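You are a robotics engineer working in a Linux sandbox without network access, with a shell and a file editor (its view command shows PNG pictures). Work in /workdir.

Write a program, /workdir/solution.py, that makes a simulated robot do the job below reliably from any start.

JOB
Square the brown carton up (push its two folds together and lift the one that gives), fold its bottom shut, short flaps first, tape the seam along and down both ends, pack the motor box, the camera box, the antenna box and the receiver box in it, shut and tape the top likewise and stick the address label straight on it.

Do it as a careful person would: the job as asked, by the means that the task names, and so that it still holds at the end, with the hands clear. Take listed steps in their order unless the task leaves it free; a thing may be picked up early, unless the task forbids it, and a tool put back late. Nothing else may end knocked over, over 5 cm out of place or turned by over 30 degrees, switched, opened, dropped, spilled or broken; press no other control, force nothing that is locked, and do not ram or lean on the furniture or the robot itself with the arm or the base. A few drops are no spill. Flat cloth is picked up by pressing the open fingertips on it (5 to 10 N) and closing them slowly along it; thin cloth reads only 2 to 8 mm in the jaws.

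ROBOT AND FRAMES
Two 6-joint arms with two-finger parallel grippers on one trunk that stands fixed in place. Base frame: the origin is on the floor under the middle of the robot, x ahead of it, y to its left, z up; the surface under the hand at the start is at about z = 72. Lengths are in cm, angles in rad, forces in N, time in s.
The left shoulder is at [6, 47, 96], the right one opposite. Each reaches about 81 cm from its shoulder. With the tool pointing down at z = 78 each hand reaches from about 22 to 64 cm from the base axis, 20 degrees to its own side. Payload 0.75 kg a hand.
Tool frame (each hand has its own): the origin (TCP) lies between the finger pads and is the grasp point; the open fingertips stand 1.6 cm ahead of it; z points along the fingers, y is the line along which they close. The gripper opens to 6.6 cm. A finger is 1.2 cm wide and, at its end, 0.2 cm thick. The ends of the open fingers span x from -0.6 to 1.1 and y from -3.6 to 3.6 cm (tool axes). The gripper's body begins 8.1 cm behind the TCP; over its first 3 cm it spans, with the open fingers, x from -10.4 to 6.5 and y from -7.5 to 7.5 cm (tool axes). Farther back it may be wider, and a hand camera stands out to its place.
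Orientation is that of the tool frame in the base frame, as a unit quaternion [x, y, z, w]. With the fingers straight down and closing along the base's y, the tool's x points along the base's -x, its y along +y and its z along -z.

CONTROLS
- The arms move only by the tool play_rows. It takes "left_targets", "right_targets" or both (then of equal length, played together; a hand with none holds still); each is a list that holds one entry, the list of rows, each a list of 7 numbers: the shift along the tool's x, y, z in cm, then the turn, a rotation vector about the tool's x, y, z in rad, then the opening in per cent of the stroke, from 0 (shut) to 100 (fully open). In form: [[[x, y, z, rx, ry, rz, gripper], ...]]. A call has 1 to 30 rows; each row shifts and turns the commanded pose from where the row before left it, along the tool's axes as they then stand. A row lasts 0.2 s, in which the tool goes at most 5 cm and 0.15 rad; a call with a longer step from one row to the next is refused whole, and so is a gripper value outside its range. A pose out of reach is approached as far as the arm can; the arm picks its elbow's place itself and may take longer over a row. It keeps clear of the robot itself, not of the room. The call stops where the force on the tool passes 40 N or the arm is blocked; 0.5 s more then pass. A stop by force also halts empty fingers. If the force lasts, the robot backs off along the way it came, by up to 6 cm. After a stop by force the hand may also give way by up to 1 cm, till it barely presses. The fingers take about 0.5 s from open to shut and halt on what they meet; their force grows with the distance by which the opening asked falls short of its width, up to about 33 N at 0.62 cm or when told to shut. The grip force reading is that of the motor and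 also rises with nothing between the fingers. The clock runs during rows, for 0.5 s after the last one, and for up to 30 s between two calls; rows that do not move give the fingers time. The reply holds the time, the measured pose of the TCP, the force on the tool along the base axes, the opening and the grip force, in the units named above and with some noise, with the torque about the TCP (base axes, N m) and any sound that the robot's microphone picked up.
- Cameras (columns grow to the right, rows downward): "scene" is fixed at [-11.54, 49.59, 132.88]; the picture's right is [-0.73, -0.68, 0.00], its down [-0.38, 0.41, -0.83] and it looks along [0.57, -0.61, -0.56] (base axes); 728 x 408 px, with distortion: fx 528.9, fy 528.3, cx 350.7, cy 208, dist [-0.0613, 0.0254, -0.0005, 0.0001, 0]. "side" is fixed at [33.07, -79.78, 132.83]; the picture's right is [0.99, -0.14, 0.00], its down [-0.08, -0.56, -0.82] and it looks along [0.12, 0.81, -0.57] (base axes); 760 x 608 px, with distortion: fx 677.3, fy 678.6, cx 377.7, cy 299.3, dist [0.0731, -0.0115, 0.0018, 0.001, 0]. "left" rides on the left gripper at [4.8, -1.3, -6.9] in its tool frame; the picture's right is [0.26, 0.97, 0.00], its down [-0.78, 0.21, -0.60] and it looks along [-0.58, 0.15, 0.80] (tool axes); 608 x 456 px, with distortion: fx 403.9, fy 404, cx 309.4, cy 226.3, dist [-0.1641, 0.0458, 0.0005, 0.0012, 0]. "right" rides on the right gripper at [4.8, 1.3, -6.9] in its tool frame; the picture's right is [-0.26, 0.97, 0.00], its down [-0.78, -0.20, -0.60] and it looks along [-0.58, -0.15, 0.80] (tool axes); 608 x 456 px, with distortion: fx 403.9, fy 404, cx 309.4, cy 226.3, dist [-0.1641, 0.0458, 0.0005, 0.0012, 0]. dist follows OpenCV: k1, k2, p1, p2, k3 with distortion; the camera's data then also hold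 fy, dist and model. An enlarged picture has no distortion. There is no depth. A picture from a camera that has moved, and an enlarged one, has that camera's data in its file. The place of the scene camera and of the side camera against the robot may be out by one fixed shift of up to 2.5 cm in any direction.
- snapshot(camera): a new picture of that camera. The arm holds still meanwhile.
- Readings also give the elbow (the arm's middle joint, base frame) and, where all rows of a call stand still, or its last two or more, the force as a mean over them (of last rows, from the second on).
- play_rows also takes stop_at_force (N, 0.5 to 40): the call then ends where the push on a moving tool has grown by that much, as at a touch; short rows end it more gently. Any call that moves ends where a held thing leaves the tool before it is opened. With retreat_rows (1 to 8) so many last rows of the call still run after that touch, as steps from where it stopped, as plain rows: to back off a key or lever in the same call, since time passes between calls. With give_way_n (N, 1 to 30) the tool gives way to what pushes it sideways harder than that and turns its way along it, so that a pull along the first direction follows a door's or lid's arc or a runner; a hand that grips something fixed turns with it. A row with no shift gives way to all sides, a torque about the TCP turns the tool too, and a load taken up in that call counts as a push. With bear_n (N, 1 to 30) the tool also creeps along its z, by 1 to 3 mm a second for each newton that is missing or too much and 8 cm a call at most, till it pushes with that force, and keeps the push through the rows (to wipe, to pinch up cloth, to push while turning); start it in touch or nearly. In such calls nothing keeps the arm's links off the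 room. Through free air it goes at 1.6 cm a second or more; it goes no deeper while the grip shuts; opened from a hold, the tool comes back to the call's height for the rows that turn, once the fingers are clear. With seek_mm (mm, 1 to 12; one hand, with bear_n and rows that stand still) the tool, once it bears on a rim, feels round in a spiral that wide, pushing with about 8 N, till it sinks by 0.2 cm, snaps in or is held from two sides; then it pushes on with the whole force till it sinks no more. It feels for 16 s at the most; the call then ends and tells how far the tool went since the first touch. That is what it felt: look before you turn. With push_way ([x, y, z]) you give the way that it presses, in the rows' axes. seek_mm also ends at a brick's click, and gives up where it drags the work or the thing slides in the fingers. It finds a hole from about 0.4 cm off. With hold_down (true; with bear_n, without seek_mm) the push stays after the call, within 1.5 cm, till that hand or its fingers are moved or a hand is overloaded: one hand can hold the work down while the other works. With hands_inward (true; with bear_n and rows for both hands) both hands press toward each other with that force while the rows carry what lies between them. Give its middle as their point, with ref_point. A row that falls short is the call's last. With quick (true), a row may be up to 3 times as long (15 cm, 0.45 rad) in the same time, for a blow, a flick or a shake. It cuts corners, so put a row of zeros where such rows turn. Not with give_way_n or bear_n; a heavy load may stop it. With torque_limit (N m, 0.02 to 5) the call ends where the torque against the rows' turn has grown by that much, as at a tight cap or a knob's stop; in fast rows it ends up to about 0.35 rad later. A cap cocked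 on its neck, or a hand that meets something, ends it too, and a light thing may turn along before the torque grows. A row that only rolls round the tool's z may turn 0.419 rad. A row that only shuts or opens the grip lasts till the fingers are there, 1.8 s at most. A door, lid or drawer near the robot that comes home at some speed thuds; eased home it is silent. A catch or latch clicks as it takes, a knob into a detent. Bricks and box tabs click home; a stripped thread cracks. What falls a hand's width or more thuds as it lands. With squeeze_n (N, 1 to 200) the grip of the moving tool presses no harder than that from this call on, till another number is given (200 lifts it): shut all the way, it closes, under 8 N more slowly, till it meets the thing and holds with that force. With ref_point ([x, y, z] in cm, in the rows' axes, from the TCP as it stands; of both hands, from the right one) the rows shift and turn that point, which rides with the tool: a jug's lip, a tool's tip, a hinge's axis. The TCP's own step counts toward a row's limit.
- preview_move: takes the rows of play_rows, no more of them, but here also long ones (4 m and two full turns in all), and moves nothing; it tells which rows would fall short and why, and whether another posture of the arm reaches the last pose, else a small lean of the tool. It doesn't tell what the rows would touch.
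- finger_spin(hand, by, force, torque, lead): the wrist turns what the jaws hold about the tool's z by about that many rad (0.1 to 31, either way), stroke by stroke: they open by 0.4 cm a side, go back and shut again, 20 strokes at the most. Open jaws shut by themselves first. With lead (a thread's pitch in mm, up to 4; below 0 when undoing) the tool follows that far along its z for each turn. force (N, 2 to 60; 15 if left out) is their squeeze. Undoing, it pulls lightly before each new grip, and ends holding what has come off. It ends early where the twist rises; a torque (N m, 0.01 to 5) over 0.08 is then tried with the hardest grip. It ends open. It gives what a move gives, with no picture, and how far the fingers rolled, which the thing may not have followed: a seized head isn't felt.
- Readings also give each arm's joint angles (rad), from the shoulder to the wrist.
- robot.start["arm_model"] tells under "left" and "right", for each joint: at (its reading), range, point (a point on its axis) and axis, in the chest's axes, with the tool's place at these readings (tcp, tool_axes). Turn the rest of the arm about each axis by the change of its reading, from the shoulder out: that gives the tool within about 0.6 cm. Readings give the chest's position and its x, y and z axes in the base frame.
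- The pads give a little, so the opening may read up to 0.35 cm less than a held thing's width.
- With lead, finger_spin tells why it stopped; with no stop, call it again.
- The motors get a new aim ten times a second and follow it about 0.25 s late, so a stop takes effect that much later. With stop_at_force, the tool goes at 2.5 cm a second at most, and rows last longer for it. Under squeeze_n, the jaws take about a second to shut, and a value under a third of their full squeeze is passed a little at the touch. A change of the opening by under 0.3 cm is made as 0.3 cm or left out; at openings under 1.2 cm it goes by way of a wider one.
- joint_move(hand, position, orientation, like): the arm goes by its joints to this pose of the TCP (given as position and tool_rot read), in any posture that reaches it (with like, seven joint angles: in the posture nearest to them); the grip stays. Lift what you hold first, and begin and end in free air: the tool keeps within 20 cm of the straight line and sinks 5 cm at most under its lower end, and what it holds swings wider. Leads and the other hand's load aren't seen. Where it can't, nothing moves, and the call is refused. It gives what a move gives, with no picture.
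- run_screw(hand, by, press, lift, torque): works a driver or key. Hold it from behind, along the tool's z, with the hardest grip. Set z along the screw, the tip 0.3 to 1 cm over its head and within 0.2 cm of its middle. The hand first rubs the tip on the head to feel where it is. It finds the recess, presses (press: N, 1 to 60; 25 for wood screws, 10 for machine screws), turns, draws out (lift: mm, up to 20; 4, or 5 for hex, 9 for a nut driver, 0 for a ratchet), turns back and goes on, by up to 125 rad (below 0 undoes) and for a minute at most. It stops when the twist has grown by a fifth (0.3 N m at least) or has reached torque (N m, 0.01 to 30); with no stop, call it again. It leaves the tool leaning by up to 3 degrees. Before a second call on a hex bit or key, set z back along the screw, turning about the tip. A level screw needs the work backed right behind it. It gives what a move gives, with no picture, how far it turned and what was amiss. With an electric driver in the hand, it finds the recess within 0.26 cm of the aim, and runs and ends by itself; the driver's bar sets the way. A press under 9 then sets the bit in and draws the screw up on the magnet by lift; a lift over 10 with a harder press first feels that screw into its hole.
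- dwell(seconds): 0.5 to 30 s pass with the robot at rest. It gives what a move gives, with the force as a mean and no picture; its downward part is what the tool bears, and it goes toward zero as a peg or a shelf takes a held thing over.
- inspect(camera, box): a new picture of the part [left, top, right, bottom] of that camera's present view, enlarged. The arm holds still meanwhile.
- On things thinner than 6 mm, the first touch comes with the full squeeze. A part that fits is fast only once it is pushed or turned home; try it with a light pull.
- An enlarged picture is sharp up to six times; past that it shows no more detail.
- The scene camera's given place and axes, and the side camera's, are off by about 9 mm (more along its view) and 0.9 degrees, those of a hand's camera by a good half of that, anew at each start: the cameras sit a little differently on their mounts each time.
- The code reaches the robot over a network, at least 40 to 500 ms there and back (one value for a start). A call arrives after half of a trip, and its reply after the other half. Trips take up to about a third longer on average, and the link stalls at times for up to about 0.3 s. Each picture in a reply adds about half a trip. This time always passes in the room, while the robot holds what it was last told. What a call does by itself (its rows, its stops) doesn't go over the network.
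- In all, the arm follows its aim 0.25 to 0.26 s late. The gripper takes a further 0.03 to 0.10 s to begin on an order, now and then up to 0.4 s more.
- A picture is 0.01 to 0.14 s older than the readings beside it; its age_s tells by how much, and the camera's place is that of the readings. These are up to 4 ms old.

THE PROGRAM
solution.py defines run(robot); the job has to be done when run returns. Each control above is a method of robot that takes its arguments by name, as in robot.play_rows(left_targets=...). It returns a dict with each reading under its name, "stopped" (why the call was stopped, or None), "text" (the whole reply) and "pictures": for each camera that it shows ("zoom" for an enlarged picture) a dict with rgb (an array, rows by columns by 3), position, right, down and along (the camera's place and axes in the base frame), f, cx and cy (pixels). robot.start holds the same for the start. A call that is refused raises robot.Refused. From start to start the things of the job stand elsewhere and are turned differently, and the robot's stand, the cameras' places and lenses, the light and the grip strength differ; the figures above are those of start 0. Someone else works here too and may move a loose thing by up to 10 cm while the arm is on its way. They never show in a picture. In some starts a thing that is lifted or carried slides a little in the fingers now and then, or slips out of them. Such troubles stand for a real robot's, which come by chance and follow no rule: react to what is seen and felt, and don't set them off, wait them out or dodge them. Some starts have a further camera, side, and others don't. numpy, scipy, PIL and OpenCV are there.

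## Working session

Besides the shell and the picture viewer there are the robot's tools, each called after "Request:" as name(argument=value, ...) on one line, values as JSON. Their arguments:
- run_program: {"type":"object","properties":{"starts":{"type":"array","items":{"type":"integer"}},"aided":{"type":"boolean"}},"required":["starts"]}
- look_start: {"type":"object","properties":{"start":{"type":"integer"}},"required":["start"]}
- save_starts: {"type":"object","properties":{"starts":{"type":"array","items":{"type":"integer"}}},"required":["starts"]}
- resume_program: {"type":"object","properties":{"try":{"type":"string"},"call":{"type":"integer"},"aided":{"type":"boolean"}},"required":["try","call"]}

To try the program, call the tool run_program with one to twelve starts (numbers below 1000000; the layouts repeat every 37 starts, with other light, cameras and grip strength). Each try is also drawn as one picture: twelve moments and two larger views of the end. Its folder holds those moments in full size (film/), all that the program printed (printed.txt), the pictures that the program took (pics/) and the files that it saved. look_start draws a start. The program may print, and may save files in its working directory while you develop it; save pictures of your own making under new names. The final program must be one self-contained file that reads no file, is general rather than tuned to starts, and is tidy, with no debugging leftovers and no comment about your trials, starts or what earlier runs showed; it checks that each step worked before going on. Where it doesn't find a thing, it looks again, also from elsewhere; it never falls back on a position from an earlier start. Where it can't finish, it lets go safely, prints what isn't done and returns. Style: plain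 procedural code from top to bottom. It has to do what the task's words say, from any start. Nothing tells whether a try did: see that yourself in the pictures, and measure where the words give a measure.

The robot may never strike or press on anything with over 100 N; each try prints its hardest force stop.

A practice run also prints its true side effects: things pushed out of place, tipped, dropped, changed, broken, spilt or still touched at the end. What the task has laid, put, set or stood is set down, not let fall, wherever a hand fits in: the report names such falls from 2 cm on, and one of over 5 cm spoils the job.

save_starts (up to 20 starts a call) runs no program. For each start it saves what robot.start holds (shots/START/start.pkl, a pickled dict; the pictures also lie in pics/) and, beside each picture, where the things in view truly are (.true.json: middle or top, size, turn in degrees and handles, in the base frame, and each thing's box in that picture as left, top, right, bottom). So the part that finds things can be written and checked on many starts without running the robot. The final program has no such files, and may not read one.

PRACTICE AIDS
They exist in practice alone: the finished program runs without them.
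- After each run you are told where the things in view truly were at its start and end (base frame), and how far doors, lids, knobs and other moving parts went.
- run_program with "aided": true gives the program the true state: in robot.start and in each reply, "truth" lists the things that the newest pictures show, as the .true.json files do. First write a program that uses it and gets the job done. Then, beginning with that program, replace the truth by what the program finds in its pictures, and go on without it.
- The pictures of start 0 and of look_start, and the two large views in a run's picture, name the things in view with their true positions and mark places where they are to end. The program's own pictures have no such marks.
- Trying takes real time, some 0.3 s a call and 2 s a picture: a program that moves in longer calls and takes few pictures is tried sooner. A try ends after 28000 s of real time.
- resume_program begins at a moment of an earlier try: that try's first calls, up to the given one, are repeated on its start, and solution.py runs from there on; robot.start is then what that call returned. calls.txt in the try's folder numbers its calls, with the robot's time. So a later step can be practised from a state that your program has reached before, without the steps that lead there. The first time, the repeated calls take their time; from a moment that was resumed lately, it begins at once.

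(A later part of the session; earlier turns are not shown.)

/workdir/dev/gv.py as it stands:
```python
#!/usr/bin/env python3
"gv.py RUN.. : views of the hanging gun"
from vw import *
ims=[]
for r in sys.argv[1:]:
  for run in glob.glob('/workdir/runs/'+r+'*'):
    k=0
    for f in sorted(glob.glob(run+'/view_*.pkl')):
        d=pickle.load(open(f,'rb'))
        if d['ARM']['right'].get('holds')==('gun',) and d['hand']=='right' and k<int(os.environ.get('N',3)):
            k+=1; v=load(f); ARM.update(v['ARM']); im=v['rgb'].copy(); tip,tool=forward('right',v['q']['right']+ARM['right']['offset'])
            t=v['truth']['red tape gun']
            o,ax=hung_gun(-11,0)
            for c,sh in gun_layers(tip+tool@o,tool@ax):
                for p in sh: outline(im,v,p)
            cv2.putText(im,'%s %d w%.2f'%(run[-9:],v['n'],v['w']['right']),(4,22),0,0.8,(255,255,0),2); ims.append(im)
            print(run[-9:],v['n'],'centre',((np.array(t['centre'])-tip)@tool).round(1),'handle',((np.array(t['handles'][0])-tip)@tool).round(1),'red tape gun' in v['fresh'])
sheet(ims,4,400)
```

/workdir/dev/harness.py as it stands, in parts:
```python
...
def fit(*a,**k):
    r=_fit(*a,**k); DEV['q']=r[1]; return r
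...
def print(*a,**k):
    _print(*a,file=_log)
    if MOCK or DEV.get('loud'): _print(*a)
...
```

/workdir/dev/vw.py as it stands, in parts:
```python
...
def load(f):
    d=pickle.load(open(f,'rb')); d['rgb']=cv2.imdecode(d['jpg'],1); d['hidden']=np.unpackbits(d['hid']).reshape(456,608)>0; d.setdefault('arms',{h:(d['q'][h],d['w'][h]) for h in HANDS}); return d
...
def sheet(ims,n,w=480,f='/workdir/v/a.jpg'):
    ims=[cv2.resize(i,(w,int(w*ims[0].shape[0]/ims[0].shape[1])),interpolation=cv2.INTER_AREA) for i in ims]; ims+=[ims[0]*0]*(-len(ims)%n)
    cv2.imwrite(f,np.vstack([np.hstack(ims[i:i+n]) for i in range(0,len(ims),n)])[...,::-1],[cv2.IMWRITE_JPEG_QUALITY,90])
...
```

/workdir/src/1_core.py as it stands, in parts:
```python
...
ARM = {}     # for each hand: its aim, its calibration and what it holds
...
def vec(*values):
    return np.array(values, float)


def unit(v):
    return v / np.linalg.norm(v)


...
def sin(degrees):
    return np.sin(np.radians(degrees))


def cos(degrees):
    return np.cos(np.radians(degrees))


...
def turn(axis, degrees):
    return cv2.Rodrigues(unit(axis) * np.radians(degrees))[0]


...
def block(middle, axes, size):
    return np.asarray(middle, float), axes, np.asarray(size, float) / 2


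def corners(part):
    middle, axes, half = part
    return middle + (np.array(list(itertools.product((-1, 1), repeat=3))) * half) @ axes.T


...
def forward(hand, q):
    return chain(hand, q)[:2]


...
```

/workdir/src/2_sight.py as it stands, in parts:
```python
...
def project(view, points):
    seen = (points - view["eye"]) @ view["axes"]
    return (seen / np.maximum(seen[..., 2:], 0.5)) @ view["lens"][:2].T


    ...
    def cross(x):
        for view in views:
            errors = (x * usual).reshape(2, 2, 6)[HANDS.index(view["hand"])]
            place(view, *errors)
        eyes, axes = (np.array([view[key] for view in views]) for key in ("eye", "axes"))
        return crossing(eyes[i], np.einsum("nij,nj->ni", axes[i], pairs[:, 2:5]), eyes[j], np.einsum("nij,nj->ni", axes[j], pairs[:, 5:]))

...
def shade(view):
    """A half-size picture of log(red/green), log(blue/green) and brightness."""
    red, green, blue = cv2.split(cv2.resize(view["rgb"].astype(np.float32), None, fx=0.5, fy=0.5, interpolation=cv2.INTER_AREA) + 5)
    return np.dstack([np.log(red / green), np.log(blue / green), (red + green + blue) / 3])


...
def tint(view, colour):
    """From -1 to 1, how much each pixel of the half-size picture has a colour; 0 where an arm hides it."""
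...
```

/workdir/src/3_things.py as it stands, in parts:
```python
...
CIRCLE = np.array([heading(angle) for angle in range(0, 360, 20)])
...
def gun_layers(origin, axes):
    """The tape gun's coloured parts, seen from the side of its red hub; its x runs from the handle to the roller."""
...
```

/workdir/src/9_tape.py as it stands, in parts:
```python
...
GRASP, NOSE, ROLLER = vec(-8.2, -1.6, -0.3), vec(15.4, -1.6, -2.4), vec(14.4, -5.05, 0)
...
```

Request:
run_program(starts=[0,1,3,5], aided=true)

```text
start 0: the program ran to its end; ended at 131 s after 74 calls; force stops 0; side effects: none; picture: runs/107_start0/film.png
truly, at the start (base frame, cm): brown carton middle [44.3, -10.8, 72.2], turned -108.0 degrees; motor box middle [37.4, 23.9, 74.0], turned 157.0 degrees; brown carton inside top [40.1, -9.4, 79.8], turned -108.0 degrees; camera box middle [31.3, 6.9, 73.8], turned 117.0 degrees; antenna box middle [46.6, 22.0, 73.4], turned -79.0 degrees; receiver box middle [41.0, 9.2, 73.2], turned 88.0 degrees; address label middle [56.1, 13.2, 79.5], turned -66.0 degrees; label feeder middle [59.6, 14.8, 75.7], turned -66.0 degrees; brown carton left bottom flap middle [37.3, -4.9, 72.8], turned to 0.0 degrees (shut 90.0, open 0.0); brown carton back bottom flap middle [31.3, -22.4, 73.1], turned to 0.0 degrees (shut 90.0, open 0.0); brown carton front bottom flap middle [35.9, -8.1, 72.2], turned to 0.0 degrees (shut 90.0, open 0.0); brown carton back wall middle [39.8, -25.1, 73.1], turned to 178.0 degrees (shut 90.0, open 0.0); brown carton right bottom flap middle [30.6, -25.8, 72.4], turned to -0.0 degrees (shut 90.0, open 0.0); brown carton left wall middle [45.4, -7.5, 72.8], turned to 2.0 degrees (shut 90.0, open 0.0); brown carton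 right wall middle [38.7, -28.4, 72.4], turned to 2.0 degrees (shut 90.0, open 0.0); brown carton back top flap middle [48.2, -27.8, 73.1], turned to 0.0 degrees (shut 90.0, open 0.0)
truly, at the end (base frame, cm): brown carton middle [44.3, -10.8, 72.2], turned -108.0 degrees; motor box middle [37.4, 23.9, 74.0], turned 157.0 degrees; brown carton inside top [40.1, -9.4, 79.8], turned -108.0 degrees; camera box middle [31.3, 6.9, 73.8], turned 117.0 degrees; antenna box middle [46.6, 22.0, 73.4], turned -79.0 degrees; receiver box middle [41.0, 9.2, 73.2], turned 88.0 degrees; address label middle [56.1, 13.2, 79.5], turned -66.0 degrees; red tape gun middle [51.3, -50.1, 74.9], turned -6.0 degrees; power lead middle [40.0, -69.2, 72.3]; power lead middle [46.8, -69.2, 72.3]; power lead middle [33.2, -69.2, 72.3]; brown carton right top flap middle [46.8, -31.0, 72.4], turned to -0.0 degrees (shut 90.0, open 0.0); brown carton right wall middle [38.7, -28.4, 72.4], turned to 2.0 degrees (shut 90.0, open 0.0); brown carton back top flap middle [48.2, -27.8, 73.1], turned to 0.0 degrees (shut 90.0, open 0.0); brown carton back wall middle [39.8, -25.1, 73.1], turned to 178.0 degrees (shut 90.0, open 0.0); brown carton right bottom flap middle [30.6, -25.8, 72.4], turned to -0.0 degrees (shut 90.0, open 0.0)
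truly, parts that move: brown carton left bottom flap turns from 90 (shut) to 0 (open) degrees: 0 at the start, 0 to 0 on the way, 0 at the end; brown carton back bottom flap turns from 90 (shut) to 0 (open) degrees: 0 at the start, 0 to 0 on the way, 0 at the end; brown carton front bottom flap turns from 90 (shut) to 0 (open) degrees: 0 at the start, 0 to 0 on the way, 0 at the end; brown carton back wall turns from 90 (shut) to 0 (open) degrees: 178 at the start, 178 to 178 on the way, 178 at the end; brown carton right bottom flap turns from 90 (shut) to 0 (open) degrees: -0 at the start, -0 to -0 on the way, -0 at the end; brown carton left wall turns from 90 (shut) to 0 (open) degrees: 2 at the start, 2 to 2 on the way, 2 at the end; brown carton right wall turns from 90 (shut) to 0 (open) degrees: 2 at the start, 2 to 2 on the way, 2 at the end; brown carton back top flap turns from 90 (shut) to 0 (open) degrees: 0 at the start, 0 to 0 on the way, 0 at the end
END gun t 130.6 calls 74 real 120

start 1: the program ran to its end; ended at 136 s after 77 calls; force stops 0; side effects: none; picture: runs/107_start1/film.png
truly, at the start (base frame, cm): brown carton middle [46.5, -6.5, 72.2], turned -90.0 degrees; motor box middle [34.1, 19.4, 74.0], turned 47.0 degrees; brown carton inside top [42.0, -6.5, 79.8], turned -90.0 degrees; camera box middle [34.8, 11.1, 73.8], turned 24.0 degrees; antenna box middle [46.1, 22.4, 73.4], turned 35.0 degrees; receiver box middle [49.9, 8.8, 73.2], turned -102.0 degrees; address label middle [56.8, 22.0, 79.5], turned -90.0 degrees; brown carton front bottom flap middle [37.6, -6.5, 72.2], turned to 0.0 degrees (shut 90.0, open 0.0); brown carton left bottom flap middle [38.0, -3.0, 72.8], turned to 0.0 degrees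 (shut 90.0, open 0.0); brown carton back bottom flap middle [37.6, -21.5, 73.1], turned to 0.0 degrees (shut 90.0, open 0.0); brown carton left wall middle [46.5, -3.0, 72.8], turned to 2.0 degrees (shut 90.0, open 0.0); brown carton right bottom flap middle [38.0, -25.0, 72.4], turned to -0.0 degrees (shut 90.0, open 0.0); brown carton back wall middle [46.5, -21.5, 73.1], turned to 178.0 degrees (shut 90.0, open 0.0); brown carton right wall middle [46.5, -25.0, 72.4], turned to 2.0 degrees (shut 90.0, open 0.0); brown carton left top flap middle [55.0, -3.0, 72.8], turned to 0.0 degrees (shut 90.0, open 0.0); brown carton front top flap middle [55.4, -6.5, 72.2], turned to 0.0 degrees (shut 90.0, open 0.0)
truly, at the end (base frame, cm): brown carton middle [46.5, -6.5, 72.2], turned -90.0 degrees; motor box middle [34.1, 19.4, 74.0], turned 47.0 degrees; brown carton inside top [42.0, -6.5, 79.8], turned -90.0 degrees; camera box middle [34.8, 11.1, 73.8], turned 24.0 degrees; antenna box middle [46.1, 22.4, 73.4], turned 35.0 degrees; receiver box middle [49.9, 8.8, 73.2], turned -102.0 degrees; address label middle [56.8, 22.0, 79.5], turned -90.0 degrees; red tape gun middle [51.0, -47.5, 74.9], turned 5.0 degrees; power lead middle [40.0, -69.2, 72.3]; power lead middle [46.8, -69.2, 72.3]; power lead middle [33.2, -69.2, 72.3]; brown carton right bottom flap middle [38.0, -25.0, 72.4], turned to -0.0 degrees (shut 90.0, open 0.0); brown carton right wall middle [46.5, -25.0, 72.4], turned to 2.0 degrees (shut 90.0, open 0.0); brown carton back bottom flap middle [37.6, -21.5, 73.1], turned to 0.0 degrees (shut 90.0, open 0.0); brown carton back wall middle [46.5, -21.5, 73.1], turned to 178.0 degrees (shut 90.0, open 0.0); power plug middle [41.7, -79.5, 72.6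], turned -88.0 degrees
truly, parts that move: brown carton front bottom flap turns from 90 (shut) to 0 (open) degrees: 0 at the start, 0 to 0 on the way, 0 at the end; brown carton left bottom flap turns from 90 (shut) to 0 (open) degrees: 0 at the start, 0 to 0 on the way, 0 at the end; brown carton back bottom flap turns from 90 (shut) to 0 (open) degrees: 0 at the start, 0 to 0 on the way, 0 at the end; brown carton left wall turns from 90 (shut) to 0 (open) degrees: 2 at the start, 2 to 2 on the way, 2 at the end; brown carton right bottom flap turns from 90 (shut) to 0 (open) degrees: -0 at the start, -0 to -0 on the way, -0 at the end; brown carton back wall turns from 90 (shut) to 0 (open) degrees: 178 at the start, 178 to 178 on the way, 178 at the end; brown carton right wall turns from 90 (shut) to 0 (open) degrees: 2 at the start, 2 to 2 on the way, 2 at the end; brown carton left top flap turns from 90 (shut) to 0 (open) degrees: 0 at the start, 0 to 0 on the way, 0 at the end
END gun t 136.0 calls 77 real 116

start 3: the program ran to its end; ended at 79 s after 46 calls; force stops 0; side effects: none; picture: runs/107_start3/film.png
truly, at the start (base frame, cm): brown carton middle [35.5, -13.5, 72.2], turned -95.0 degrees; motor box middle [30.8, 10.7, 74.0], turned 15.0 degrees; brown carton inside top [31.1, -13.1, 79.8], turned -95.0 degrees; camera box middle [51.9, 1.7, 73.8], turned -99.0 degrees; antenna box middle [41.3, 14.1, 73.4], turned 163.0 degrees; receiver box middle [42.1, 3.7, 73.2], turned 32.0 degrees; address label middle [53.4, 19.4, 79.5], turned -91.0 degrees; label feeder middle [57.2, 19.3, 75.7], turned -91.0 degrees; brown carton left wall middle [35.8, -10.0, 72.8], turned to 2.0 degrees (shut 90.0, open 0.0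); brown carton left bottom flap middle [27.4, -9.2, 72.8], turned to 0.0 degrees (shut 90.0, open 0.0); brown carton front bottom flap middle [26.7, -12.7, 72.2], turned to 0.0 degrees (shut 90.0, open 0.0); brown carton back wall middle [34.2, -28.4, 73.1], turned to 178.0 degrees (shut 90.0, open 0.0); brown carton back bottom flap middle [25.4, -27.6, 73.1], turned to 0.0 degrees (shut 90.0, open 0.0); brown carton left top flap middle [44.3, -10.7, 72.8], turned to 0.0 degrees (shut 90.0, open 0.0); brown carton front top flap middle [44.4, -14.2, 72.2], turned to 0.0 degrees (shut 90.0, open 0.0); brown carton back top flap middle [43.1, -29.2, 73.1], turned to 0.0 degrees (shut 90.0, open 0.0)
truly, at the end (base frame, cm): brown carton middle [35.5, -13.5, 72.2], turned -95.0 degrees; motor box middle [30.8, 10.7, 74.0], turned 15.0 degrees; brown carton inside top [31.1, -13.1, 79.8], turned -95.0 degrees; camera box middle [51.9, 1.7, 73.8], turned -99.0 degrees; antenna box middle [41.3, 14.1, 73.4], turned 163.0 degrees; receiver box middle [42.1, 3.7, 73.2], turned 32.0 degrees; address label middle [53.4, 19.4, 79.5], turned -91.0 degrees; red tape gun middle [45.8, -60.6, 75.0], turned 10.0 degrees; brown carton right top flap middle [42.4, -32.6, 72.4], turned to -0.0 degrees (shut 90.0, open 0.0); power lead middle [41.8, -74.2, 72.3]; brown carton back top flap middle [43.1, -29.2, 73.1], turned to 0.0 degrees (shut 90.0, open 0.0); power lead middle [35.0, -74.2, 72.3]; brown carton back wall middle [34.2, -28.4, 73.1], turned to 178.0 degrees (shut 90.0, open 0.0); power lead middle [28.2, -74.2, 72.3]; power plug middle [43.5, -84.5, 72.6], turned -88.0 degrees; power plug middle [40.1, -84.5, 72.6], turned -91.0 degrees
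truly, parts that move: brown carton left wall turns from 90 (shut) to 0 (open) degrees: 2 at the start, 2 to 2 on the way, 2 at the end; brown carton left bottom flap turns from 90 (shut) to 0 (open) degrees: 0 at the start, 0 to 0 on the way, 0 at the end; brown carton front bottom flap turns from 90 (shut) to 0 (open) degrees: 0 at the start, 0 to 0 on the way, 0 at the end; brown carton back wall turns from 90 (shut) to 0 (open) degrees: 178 at the start, 178 to 178 on the way, 178 at the end; brown carton back bottom flap turns from 90 (shut) to 0 (open) degrees: 0 at the start, 0 to 0 on the way, 0 at the end; brown carton left top flap turns from 90 (shut) to 0 (open) degrees: 0 at the start, 0 to 0 on the way, 0 at the end; brown carton front top flap turns from 90 (shut) to 0 (open) degrees: 0 at the start, 0 to 0 on the way, 0 at the end; brown carton back top flap turns from 90 (shut) to 0 (open) degrees: 0 at the start, 0 to 0 on the way, 0 at the end
lay_gun_down(); see('laid')
    ~~~~~~~~~~~~^^
  File "solution.py", line 1662, in lay_gun_down
    move(*[{"right": at(*target)} for target in arc], speed=1.3)
    ~~~~^^^^^^^^^^^^^^^^^^^^^^^^^^^^^^^^^^^^^^^^^^^^^^^^^^^^^^^^
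  File "solution.py", line 413, in move
    play(tracks)
    ~~~~^^^^^^^^
  File "solution.py", line 375, in play
    raise Trouble(reply["stopped"])
<run_path>.Trouble: stopped in row 7 (right hand): the held thing left the tool; the commanded pose is now the measured one

END gun t 78.7 calls 46 real 78

start 5: the program ran to its end; ended at 152 s after 74 calls; force stops 0; side effects: none; picture: runs/107_start5/film.png
truly, at the start (base frame, cm): motor box middle [30.5, 15.8, 74.0], turned 39.0 degrees; brown carton inside top [45.1, -13.2, 79.8], turned -109.0 degrees; camera box middle [29.2, -1.0, 73.8], turned 134.0 degrees; antenna box middle [36.1, 7.7, 73.4], turned 168.0 degrees; receiver box middle [49.4, 8.2, 73.2], turned -25.0 degrees; address label middle [60.1, 8.6, 79.5], turned -108.0 degrees; brown carton back bottom flap middle [35.9, -25.9, 73.1], turned to 0.0 degrees (shut 90.0, open 0.0); brown carton back wall middle [44.3, -28.8, 73.1], turned to 178.0 degrees (shut 90.0, open 0.0); brown carton right bottom flap middle [35.2, -29.3, 72.4], turned to -0.0 degrees (shut 90.0, open 0.0); brown carton front bottom flap middle [40.9, -11.7, 72.2], turned to 0.0 degrees (shut 90.0, open 0.0); brown carton left bottom flap middle [42.4, -8.5, 72.8], turned to 0.0 degrees (shut 90.0, open 0.0); brown carton back top flap middle [52.7, -31.8, 73.1], turned to 0.0 degrees (shut 90.0, open 0.0); brown carton left wall middle [50.5, -11.4, 72.8], turned to 2.0 degrees (shut 90.0, open 0.0); brown carton front top flap middle [57.7, -17.6, 72.2], turned to 0.0 degrees (shut 90.0, open 0.0); brown carton left top flap middle [58.5, -14.2, 72.8], turned to 0.0 degrees (shut 90.0, open 0.0); carton leaflet middle [76.5, -29.9, 85.3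], turned -91.0 degrees
truly, at the end (base frame, cm): brown carton middle [49.3, -14.7, 72.2], turned -109.0 degrees; motor box middle [30.5, 15.8, 74.0], turned 39.0 degrees; brown carton inside top [45.1, -13.2, 79.8], turned -109.0 degrees; camera box middle [29.2, -1.0, 73.8], turned 134.0 degrees; antenna box middle [36.1, 7.7, 73.4], turned 168.0 degrees; receiver box middle [49.4, 8.2, 73.2], turned -25.0 degrees; address label middle [60.1, 8.6, 79.5], turned -108.0 degrees; red tape gun middle [50.2, -61.1, 74.9], turned -12.0 degrees; power lead middle [41.8, -79.2, 72.3]; power lead middle [35.0, -79.2, 72.3]; power lead middle [28.2, -79.2, 72.3]; power plug middle [40.1, -89.5, 72.6], turned -91.0 degrees; power plug middle [36.7, -89.5, 72.6], turned -88.0 degrees; power plug middle [43.5, -89.5, 72.6], turned -88.0 degrees; power plug middle [33.3, -89.5, 72.6], turned -91.0 degrees; power plug middle [29.9, -89.5, 72.6], turned -88.0 degrees
truly, parts that move: brown carton back bottom flap turns from 90 (shut) to 0 (open) degrees: 0 at the start, 0 to 0 on the way, 0 at the end; brown carton back wall turns from 90 (shut) to 0 (open) degrees: 178 at the start, 178 to 178 on the way, 178 at the end; brown carton right bottom flap turns from 90 (shut) to 0 (open) degrees: -0 at the start, -0 to -0 on the way, -0 at the end; brown carton front bottom flap turns from 90 (shut) to 0 (open) degrees: 0 at the start, 0 to 0 on the way, 0 at the end; brown carton left bottom flap turns from 90 (shut) to 0 (open) degrees: 0 at the start, 0 to 0 on the way, 0 at the end; brown carton back top flap turns from 90 (shut) to 0 (open) degrees: 0 at the start, 0 to 0 on the way, 0 at the end; brown carton left wall turns from 90 (shut) to 0 (open) degrees: 2 at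 the start, 2 to 2 on the way, 2 at the end; brown carton front top flap turns from 90 (shut) to 0 (open) degrees: 0 at the start, 0 to 0 on the way, 0 at the end
END gun t 151.0 calls 74 real 128
```

```bash
cd /workdir && for s in 0 1 3 5; do echo == $s; grep -v "err\|CHECK" runs/107_start$s/log.txt | cut -c1-140; done;  N=2 dev/gv.py 107 >/dev/null
```

```text
== 0
   start gun [49.9, -50.3, 74.9] -6.0 0 OLD
   gripped gun [49.9, -50.2, 74.9] -7.0 0 
  stood t=73.1 roller  swivel -5.5 (-3.0) play -0.7 off model [-1.1 -1.   1.7] F [-22.   2.  -9.] w 2.21 grip 6.7 
  lifted t=76.5 roller  swivel -5.1 (-3.0) play -0.2 off model [-0.9 -0.9  1.9] F [23. -3. -1.] w 2.16 grip 32.6 
  measure t=79.0 roller  swivel -2.8 (-3.0) play 0.2 off model [-0.1 -0.4  2.4] F [12.  3. -0.] w 2.16 grip 31.9 
   laid gun [51.4, -50.1, 74.9] -6.0 0 
   gripped gun [51.4, -50.0, 74.9] -7.0 0 
  stood t=111.4 roller  swivel 2.8 (-3.0) play -5.1 off model [ 2.9 -2.9  1.8] F [-21.   3.  -9.] w 2.3 grip 3.2 
  lifted t=114.8 roller  swivel 2.8 (-3.0) play -2.7 off model [ 2.9 -1.9  2.1] F [25. -2. -2.] w 2.21 grip 29.9 
  measure t=117.2 roller  swivel 2.8 (-3.0) play -2.7 off model [ 2.7 -1.6  1.9] F [13.  4.  1.] w 2.21 grip 30.1 
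   laid gun [51.3, -50.1, 74.9] -6.0 0 
== 1
   start gun [48.9, -47.8, 74.9] 5.0 0 OLD
     53.4 find_gun gun NOT FOUND q=0.82
   gripped gun [48.9, -47.7, 74.9] 4.0 0 
  stood t=76.0 roller  swivel -4.6 (-3.0) play -0.9 off model [-0.8  0.1  1.6] F [10. -0.  1.] w 2.19 grip 5.9 
  lifted t=79.7 roller  swivel -4.1 (-3.0) play -1.3 off model [-0.6  0.1  1.7] F [24. -1.  0.] w 2.18 grip 32.0 
  measure t=82.3 roller  swivel -4.4 (-3.0) play -0.8 off model [-0.6  0.3  2. ] F [16.  4.  6.] w 2.18 grip 32.0 
   laid gun [50.3, -47.5, 74.9] 4.0 0 
   gripped gun [50.3, -47.5, 74.9] 4.0 0 
  stood t=116.2 roller  swivel 1.0 (-3.0) play -6.1 off model [ 2.  -1.9  2.1] F [-21.   0.  -8.] w 2.28 grip 3.1 
  lifted t=119.8 roller  swivel 1.1 (-3.0) play -5.4 off model [ 2.  -1.8  2.2] F [25. -1. -1.] w 2.24 grip 31.5 
  measure t=122.2 roller  swivel 1.6 (-3.0) play -5.4 off model [ 2.3 -1.7  2.3] F [15.  4.  2.] w 2.24 grip 31.4 
   laid gun [51.0, -47.5, 74.9] 5.0 0 
== 3
   start gun [41.8, -54.5, 74.9] 19.0 0 OLD
   gripped gun [41.8, -54.5, 74.9] 18.0 0 
  stood t=68.1 roller  swivel 2.2 (-3.0) play 0.0 off model [0.7 0.4 2. ] F [-15.   0.  -8.] w 2.2 grip 6.7 
  lifted t=71.6 roller  swivel 2.0 (-3.0) play 0.1 off model [0.7 0.4 1.9] F [22. -2. -2.] w 2.18 grip 21.2 
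  measure t=74.0 roller  swivel 2.3 (-3.0) play -0.2 off model [1.  0.3 1.8] F [ 5.  1. -9.] w 2.18 grip 21.5 
      78.7 STOP stopped in row 7 (right hand): the held thing left the tool; the commanded pose is now the measured one
Traceback (most recent call last):
  File "solution.py", line 2137, in run
    try: main(robot)
         ~~~~^^^^^^^
  File "solution.py", line 2211, in main
    lay_gun_down(); see('laid')
    ~~~~~~~~~~~~^^
  File "solution.py", line 1662, in lay_gun_down
    move(*[{"right": at(*target)} for target in arc], speed=1.3)
    ~~~~^^^^^^^^^^^^^^^^^^^^^^^^^^^^^^^^^^^^^^^^^^^^^^^^^^^^^^^^
  File "solution.py", line 413, in move
    play(tracks)
    ~~~~^^^^^^^^
  File "solution.py", line 375, in play
    raise Trouble(reply["stopped"])
<run_path>.Trouble: stopped in row 7 (right hand): the held thing left the tool; the commanded pose is now the measured one

== 5
   start gun [48.4, -60.9, 74.9] -13.0 0 OLD
   gripped gun [48.4, -60.8, 74.9] -13.0 0 
  stood t=80.9 roller  swivel -2.1 (-3.0) play -0.3 off model [ 0.3 -0.   1.8] F [-21.   8.  -9.] w 2.2 grip 6.9 
  lifted t=85.2 roller  swivel -2.1 (-3.0) play -0.3 off model [0.4 0.1 1.7] F [24. -9. -0.] w 2.17 grip 23.1 
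  measure t=89.0 roller  swivel -2.1 (-3.0) play -0.4 off model [0.4 0.  1.9] F [14.  4.  3.] w 2.17 grip 24.0 
   laid gun [49.4, -60.9, 74.9] -13.0 0 
   gripped gun [49.5, -60.8, 74.9] -14.0 0 
  stood t=127.7 roller  swivel -6.9 (-3.0) play -0.7 off model [-0.7 -0.5  2.6] F [-19.   8.  -9.] w 2.43 grip 1.7 
  lifted t=132.1 roller  swivel -7.2 (-3.0) play 0.6 off model [-0.7  0.2  2.6] F [24. -8. -0.] w 2.32 grip 21.9 
  measure t=135.6 roller  swivel -7.9 (-3.0) play -0.1 off model [-1.  -0.1  2.7] F [16.  4.  2.] w 2.32 grip 21.5 
   laid gun [50.2, -61.1, 74.9] -12.0 0 
```

View /workdir/v/a.jpg

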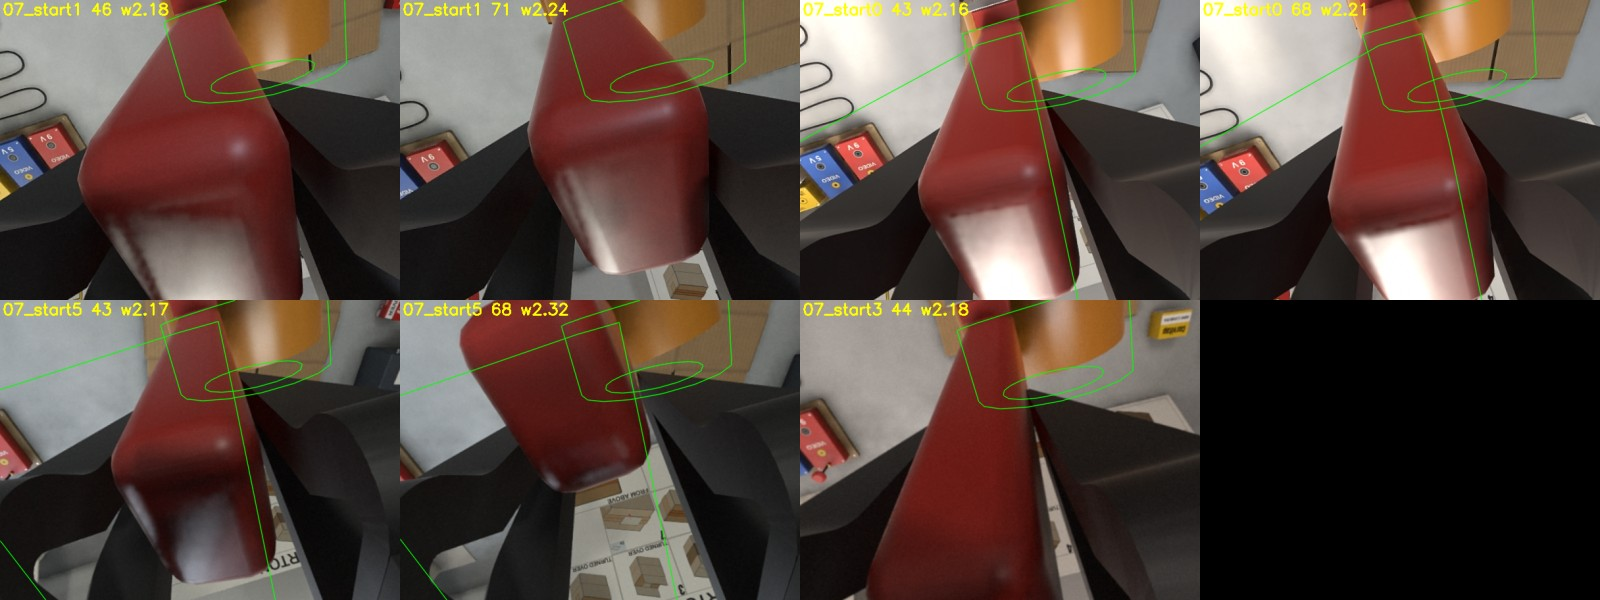

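```bash
cd /workdir && cat > dev/hf.py <<'E'
from vw import *
BALL=np.vstack([CIRCLE*cos(a)+Z*sin(a) for a in(-90,-45,0,45,90)])
def hung(swivel,slide,aside,dy=0,play=0):
    axes = turn(X,-play)@turn(Y, swivel) @ np.column_stack([Z, Y, -X])
    return vec(aside, dy, 0) - axes @ (GRASP*(1,1,0) - vec(slide, 0, 0)), axes
def test(R,half,w_roll,verbose=False):
  ims=[];E=[]
  for run in sorted(glob.glob('/workdir/runs/107*')+glob.glob('/workdir/runs/106*')):
    for f in sorted(glob.glob(run+'/view_*.pkl')):
        d=pickle.load(open(f,'rb'))
        if d['ARM']['right'].get('holds')==('gun',) and d['hand']=='right':
            v=load(f); ARM.update(v['ARM']); im=v['rgb'].copy(); tip,tool=forward('right',v['q']['right']+ARM['right']['offset'])
            t=v['truth']['red tape gun']; c=np.array(t['centre']); dd=c-t['handles'][0]
            gz=unit(np.cross(dd,tool[:,1])); gx=turn(gz,-10.3)@unit(dd); gy=np.cross(gz,gx); P=(c+14.4*gx-5.05*gy-tip)@tool; l=gx@tool; sw=np.degrees(np.arctan2(l[0],l[2]))
            if sw<-13: continue
            v['hidden'][:]=False
            red=(tint(v,'red')>0.3)&(np.hypot(*np.moveaxis(shade(v)[...,:2]-ARM['right']['white'][:2],-1,0))>0.4)
            n,lab,st,_=cv2.connectedComponentsWithStats(cv2.erode(red.astype(np.uint8),np.ones((3,3),np.uint8)))
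            m=cv2.dilate((lab==1+np.argmax(st[1:,4])).astype(np.uint8),np.ones((3,3),np.uint8))
            v['handle']=cv2.fillConvexPoly(np.full(m.shape,-1,np.float32),cv2.convexHull(cv2.findNonZero(m)),1)
            pts=(corners(block(vec(-8.55,-1.6,0),np.eye(3),np.array(half)-2*R))[:,None]+R*BALL).reshape(-1,3)
            def model(*x):
                o,ax=hung(*x); return [('handle',[tip+(o+pts@ax.T)@tool.T])]+(gun_layers(tip+tool@o,tool@ax)[1:] if w_roll else [])
            x,q=fit([v],model,[(-3,0.5,0.3,0),(3,0.5,-0.5,0)],(2,0.4,0.3,0.2))
            o,ax=hung(*x); e=o+ax@ROLLER-P; E.append(e)
            if verbose: print(run[-9:],v['n'],'true sw %.1f'%sw,'roller',P.round(1),'fit',x.round(1),'q %.2f'%q,'err',e.round(1))
            for c,sh in model(*x):
                for p in sh: cv2.polylines(im,[cv2.convexHull(np.round(project(v,p[(p-v['eye'])@v['axes'][:,2]>0.5])).astype(np.int32))],True,(0,255,0),1)
            im[cv2.resize(cv2.morphologyEx((v['handle']>0).astype(np.uint8),cv2.MORPH_GRADIENT,np.ones((2,2),np.uint8)),(608,456))>0]=(255,255,0)
            ims.append(im)
  E=np.array(E); print(R,half,w_roll,'mean',E.mean(0),'sd',E.std(0)); sheet(ims,4,400)
test(0.5,(12.6,2.1,3.4),1,True); test(0.5,(12.6,2.1,3.4),0,True)
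E
cd dev && python3 hf.py
```

```text
06_start3 45 true sw -4.3 roller [-2.1 -3.  22.7] fit [ 0.6 -1.   0.7 -0. ] q 0.91 err [ 3.  -0.5 -1.2]
06_start5 44 true sw -6.0 roller [-1.6 -3.3 22.7] fit [-2.1 -0.2  1.   0.1] q 0.96 err [ 1.7 -0.  -0.3]
06_start6 45 true sw -6.5 roller [-2.6 -3.5 22.6] fit [-4.9  0.1  0.7  0.3] q 0.86 err [1.3 0.3 0. ]
07_start0 43 true sw -2.8 roller [-0.3 -3.8 23.9] fit [1.6 0.8 1.1 0.2] q 0.92 err [ 2.   0.6 -0.5]
07_start0 68 true sw 2.8 roller [ 2.5 -5.1 23.4] fit [3.1 0.6 1.4 0.4] q 0.82 err [ 0.2  2.  -0.3]
07_start1 46 true sw -4.4 roller [-0.7 -3.2 23.5] fit [-1.9  0.5  1.2  0.1] q 0.82 err [ 1.1 -0.2 -0.4]
07_start1 71 true sw 1.6 roller [ 2.2 -5.2 23.9] fit [1.5 1.3 1.4 0.4] q 0.83 err [-0.2  2.1  0. ]
07_start3 44 true sw 2.3 roller [ 0.8 -3.1 23.3] fit [ 7.3 -2.1  1.  -0. ] q 0.92 err [ 2.9 -0.4 -2.9]
07_start5 43 true sw -2.1 roller [ 0.2 -3.4 23.4] fit [0.3 0.4 1.  0.2] q 0.90 err [ 1.   0.2 -0.4]
07_start5 68 true sw -7.3 roller [-0.9 -3.5 24.3] fit [-12.3   1.2   1.9   0. ] q 0.89 err [-2.3  0.1 -1. ]
0.5 (12.6, 2.1, 3.4) 1 mean [ 1.08  0.43 -0.69] sd [1.48 0.88 0.83]
06_start3 45 true sw -4.3 roller [-2.1 -3.  22.7] fit [ 0.5 -0.5  0.7 -0.1] q 0.97 err [ 3.  -0.5 -0.7]
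06_start5 44 true sw -6.0 roller [-1.6 -3.3 22.7] fit [-0.6 -0.2  1.1  0.1] q 0.98 err [ 2.4 -0.  -0.3]
06_start6 45 true sw -6.5 roller [-2.6 -3.5 22.6] fit [-1.2 -1.8  1.   0.3] q 0.90 err [ 3.1  0.3 -1.8]
07_start0 43 true sw -2.8 roller [-0.3 -3.8 23.9] fit [3.6 0.8 1.2 0.2] q 0.96 err [ 3.   0.6 -0.5]
07_start0 68 true sw 2.8 roller [ 2.5 -5.1 23.4] fit [12.2  0.5  2.2  0.5] q 0.88 err [ 4.6  2.1 -0.8]
07_start1 46 true sw -4.4 roller [-0.7 -3.2 23.5] fit [0.8 0.6 1.4 0.1] q 0.83 err [ 2.5 -0.2 -0.3]
07_start1 71 true sw 1.6 roller [ 2.2 -5.2 23.9] fit [9.4 1.2 2.  0.4] q 0.84 err [ 3.7  2.1 -0.4]
07_start3 44 true sw 2.3 roller [ 0.8 -3.1 23.3] fit [ 7.3 -0.5  1.  -0.1] q 0.98 err [ 3.1 -0.4 -1.3]
07_start5 43 true sw -2.1 roller [ 0.2 -3.4 23.4] fit [3.7 0.4 1.3 0.2] q 0.98 err [ 2.6  0.2 -0.5]
07_start5 68 true sw -7.3 roller [-0.9 -3.5 24.3] fit [-2.6  1.4  2.5 -0. ] q 0.91 err [ 2.3  0.1 -0.3]
0.5 (12.6, 2.1, 3.4) 0 mean [ 3.03  0.43 -0.69] sd [0.65 0.89 0.48]
```

View /workdir/v/a.jpg

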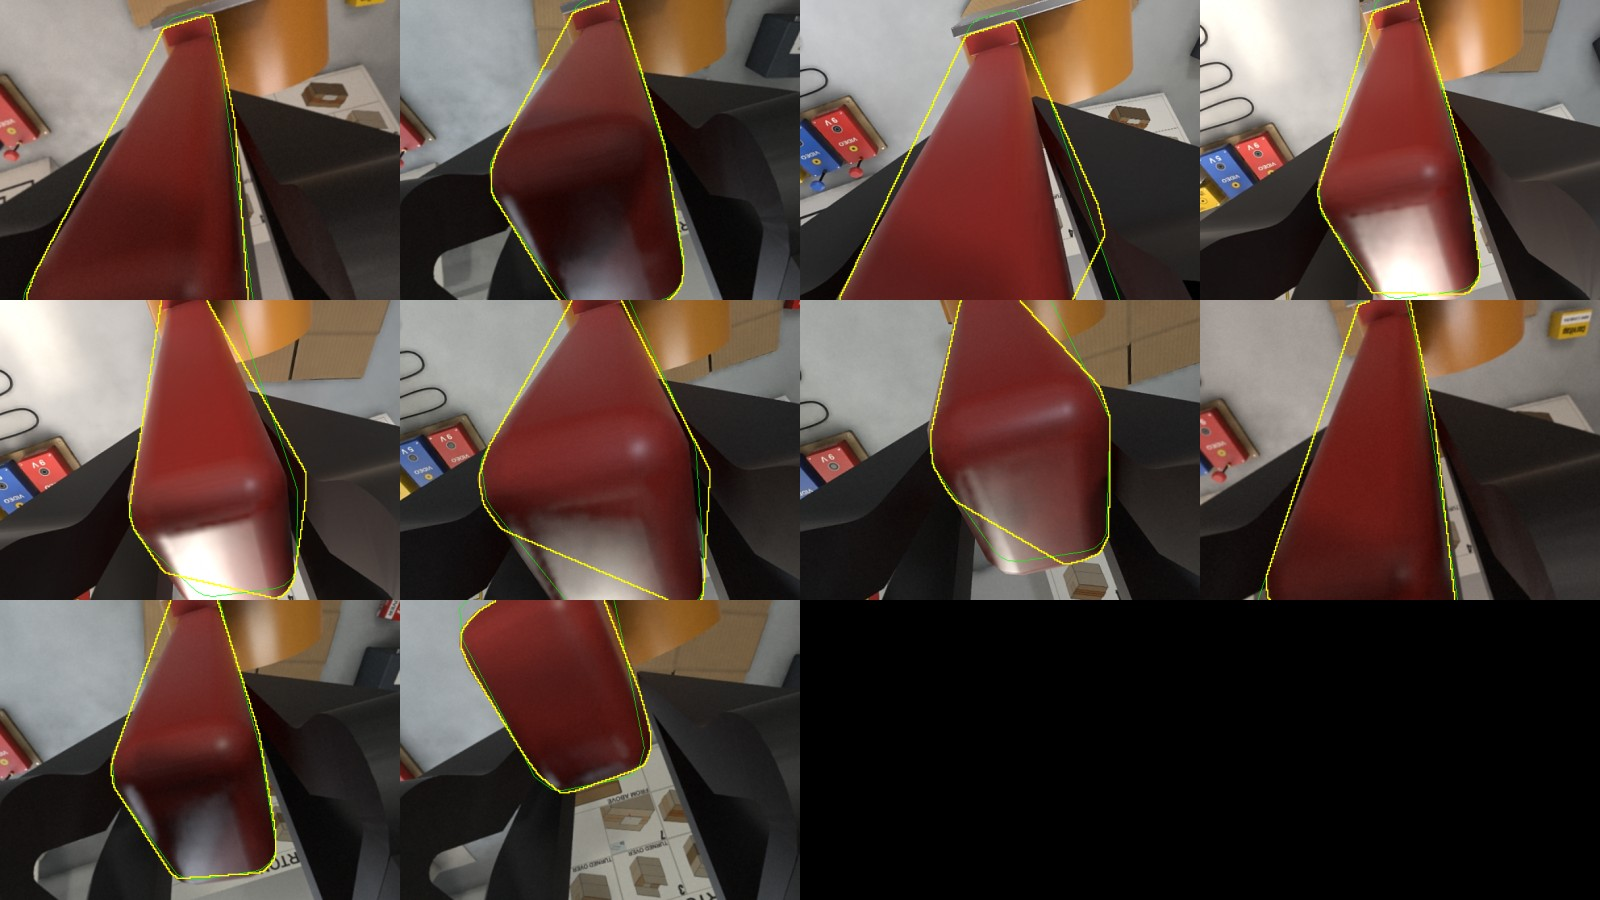

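```bash
cd /workdir/dev && python3 - <<'E'
s=open('hf.py').read()
s=s.replace("def test(R,half,w_roll,verbose=False):","def test(R,half,w_roll,verbose=False,fl=(-2.2,2.8,3.4),play=False):")
s=s.replace(".reshape(-1,3)\n",".reshape(-1,3); pts=np.vstack([pts,corners(block(vec(fl[0],-1.6,0),np.eye(3),(0.5,fl[1],fl[2])))])\n")
s=s.replace("x,q=fit([v],model,[(-3,0.5,0.3,0),(3,0.5,-0.5,0)],(2,0.4,0.3,0.2))","x,q=fit([v],model,[(-3,0.5,0.6,0,0)[:4+play]],(2,0.4,0.3,0.2,2)[:4+play])")
s=s.replace("print(R,half,w_roll,","print(R,half,fl,play,'x',E[:,0].round(1),")
s=s[:s.index("test(0.5,(12.6")]+'''for fl in((-2.2,2.8,3.4),(-2.2,3.0,3.8),(-2.2,3.2,3.4)):
  for play in(0,1): test(0.5,(12.6,2.1,3.4),0,False,fl,play)
test(0.5,(12.6,2.1,3.4),0,True,(-2.2,3.0,3.4),1)
'''
open('hf.py','w').write(s)
E
python3 hf.py
```

```text
0.5 (12.6, 2.1, 3.4) (-2.2, 2.8, 3.4) 0 x [ 2.1  1.3  1.6  1.5  2.2  1.2  1.8  1.1  0.9 -4.7] mean [ 0.9   0.37 -0.57] sd [1.89 0.93 0.49]
0.5 (12.6, 2.1, 3.4) (-2.2, 2.8, 3.4) 1 x [ 1.7  1.5  1.5  0.4 -1.1  0.4 -1.6  0.9  0.1 -1.7] mean [ 0.19 -0.59 -0.56] sd [1.21 0.46 0.23]
0.5 (12.6, 2.1, 3.4) (-2.2, 3.0, 3.8) 0 x [ 1.2  1.   0.9  0.7  1.3  0.4  0.9  0.7  0.2 -4.8] mean [ 0.24  0.35 -0.61] sd [1.72 0.94 0.39]
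0.5 (12.6, 2.1, 3.4) (-2.2, 3.0, 3.8) 1 x [ 0.5  1.   1.2  0.2 -1.2 -0.2 -2.3  0.4 -0.3 -0.3] mean [-0.1  -0.66 -0.58] sd [1.01 1.03 0.28]
0.5 (12.6, 2.1, 3.4) (-2.2, 3.2, 3.4) 0 x [ 1.4  1.4  1.1  0.6  1.4  0.9  1.3  0.7  0.6 -4.8] mean [ 0.47  0.35 -0.48] sd [1.77 0.94 0.3 ]
0.5 (12.6, 2.1, 3.4) (-2.2, 3.2, 3.4) 1 x [ 1.7  1.4  1.   0.5 -1.   0.4 -2.1  0.6  0.3  0.4] mean [ 0.32 -0.89 -0.58] sd [1.05 1.28 0.32]
06_start3 45 true sw -4.3 roller [-2.1 -3.  22.7] fit [-1.3 -0.4  0.3 -0.2 -0.1] q 0.96 err [ 1.9 -0.7 -0.6]
06_start5 44 true sw -6.0 roller [-1.6 -3.3 22.7] fit [-2.7 -0.3  0.8  0.2  0.5] q 0.94 err [ 1.4  0.3 -0.3]
06_start6 45 true sw -6.5 roller [-2.6 -3.5 22.6] fit [-5.2 -0.1  0.5  0.2 -0.6] q 0.92 err [ 1.  -0.  -0.2]
07_start0 43 true sw -2.8 roller [-0.3 -3.8 23.9] fit [-2.1  0.8  0.6  0.1 -1.2] q 0.93 err [ 0.1 -0.1 -0.6]
07_start0 68 true sw 2.8 roller [ 2.5 -5.1 23.4] fit [ 0.2  0.4  1.1  0.  -5.2] q 0.84 err [-1.3 -0.5 -0.8]
07_start1 46 true sw -4.4 roller [-0.7 -3.2 23.5] fit [-2.7  0.5  1.  -0.1 -1.8] q 0.80 err [ 0.7 -1.1 -0.5]
07_start1 71 true sw 1.6 roller [ 2.2 -5.2 23.9] fit [-1.4  1.3  1.1 -0.  -5.6] q 0.85 err [-1.7 -0.6 -0.4]
07_start3 44 true sw 2.3 roller [ 0.8 -3.1 23.3] fit [ 2.9  0.1  0.4 -0.2 -0.8] q 0.97 err [ 0.8 -0.9 -0.7]
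07_start5 43 true sw -2.1 roller [ 0.2 -3.4 23.4] fit [-1.5  0.5  0.8  0.  -2. ] q 0.95 err [ 0.  -0.8 -0.5]
07_start5 68 true sw -7.3 roller [-0.9 -3.5 24.3] fit [-10.1   1.2   2.   -0.5  -6.6] q 0.89 err [-1.2 -3.1 -1.4]
0.5 (12.6, 2.1, 3.4) (-2.2, 3.0, 3.4) 1 x [ 1.9  1.4  1.   0.1 -1.3  0.7 -1.7  0.8  0.  -1.2] mean [ 0.18 -0.75 -0.59] sd [1.16 0.89 0.3 ]
```

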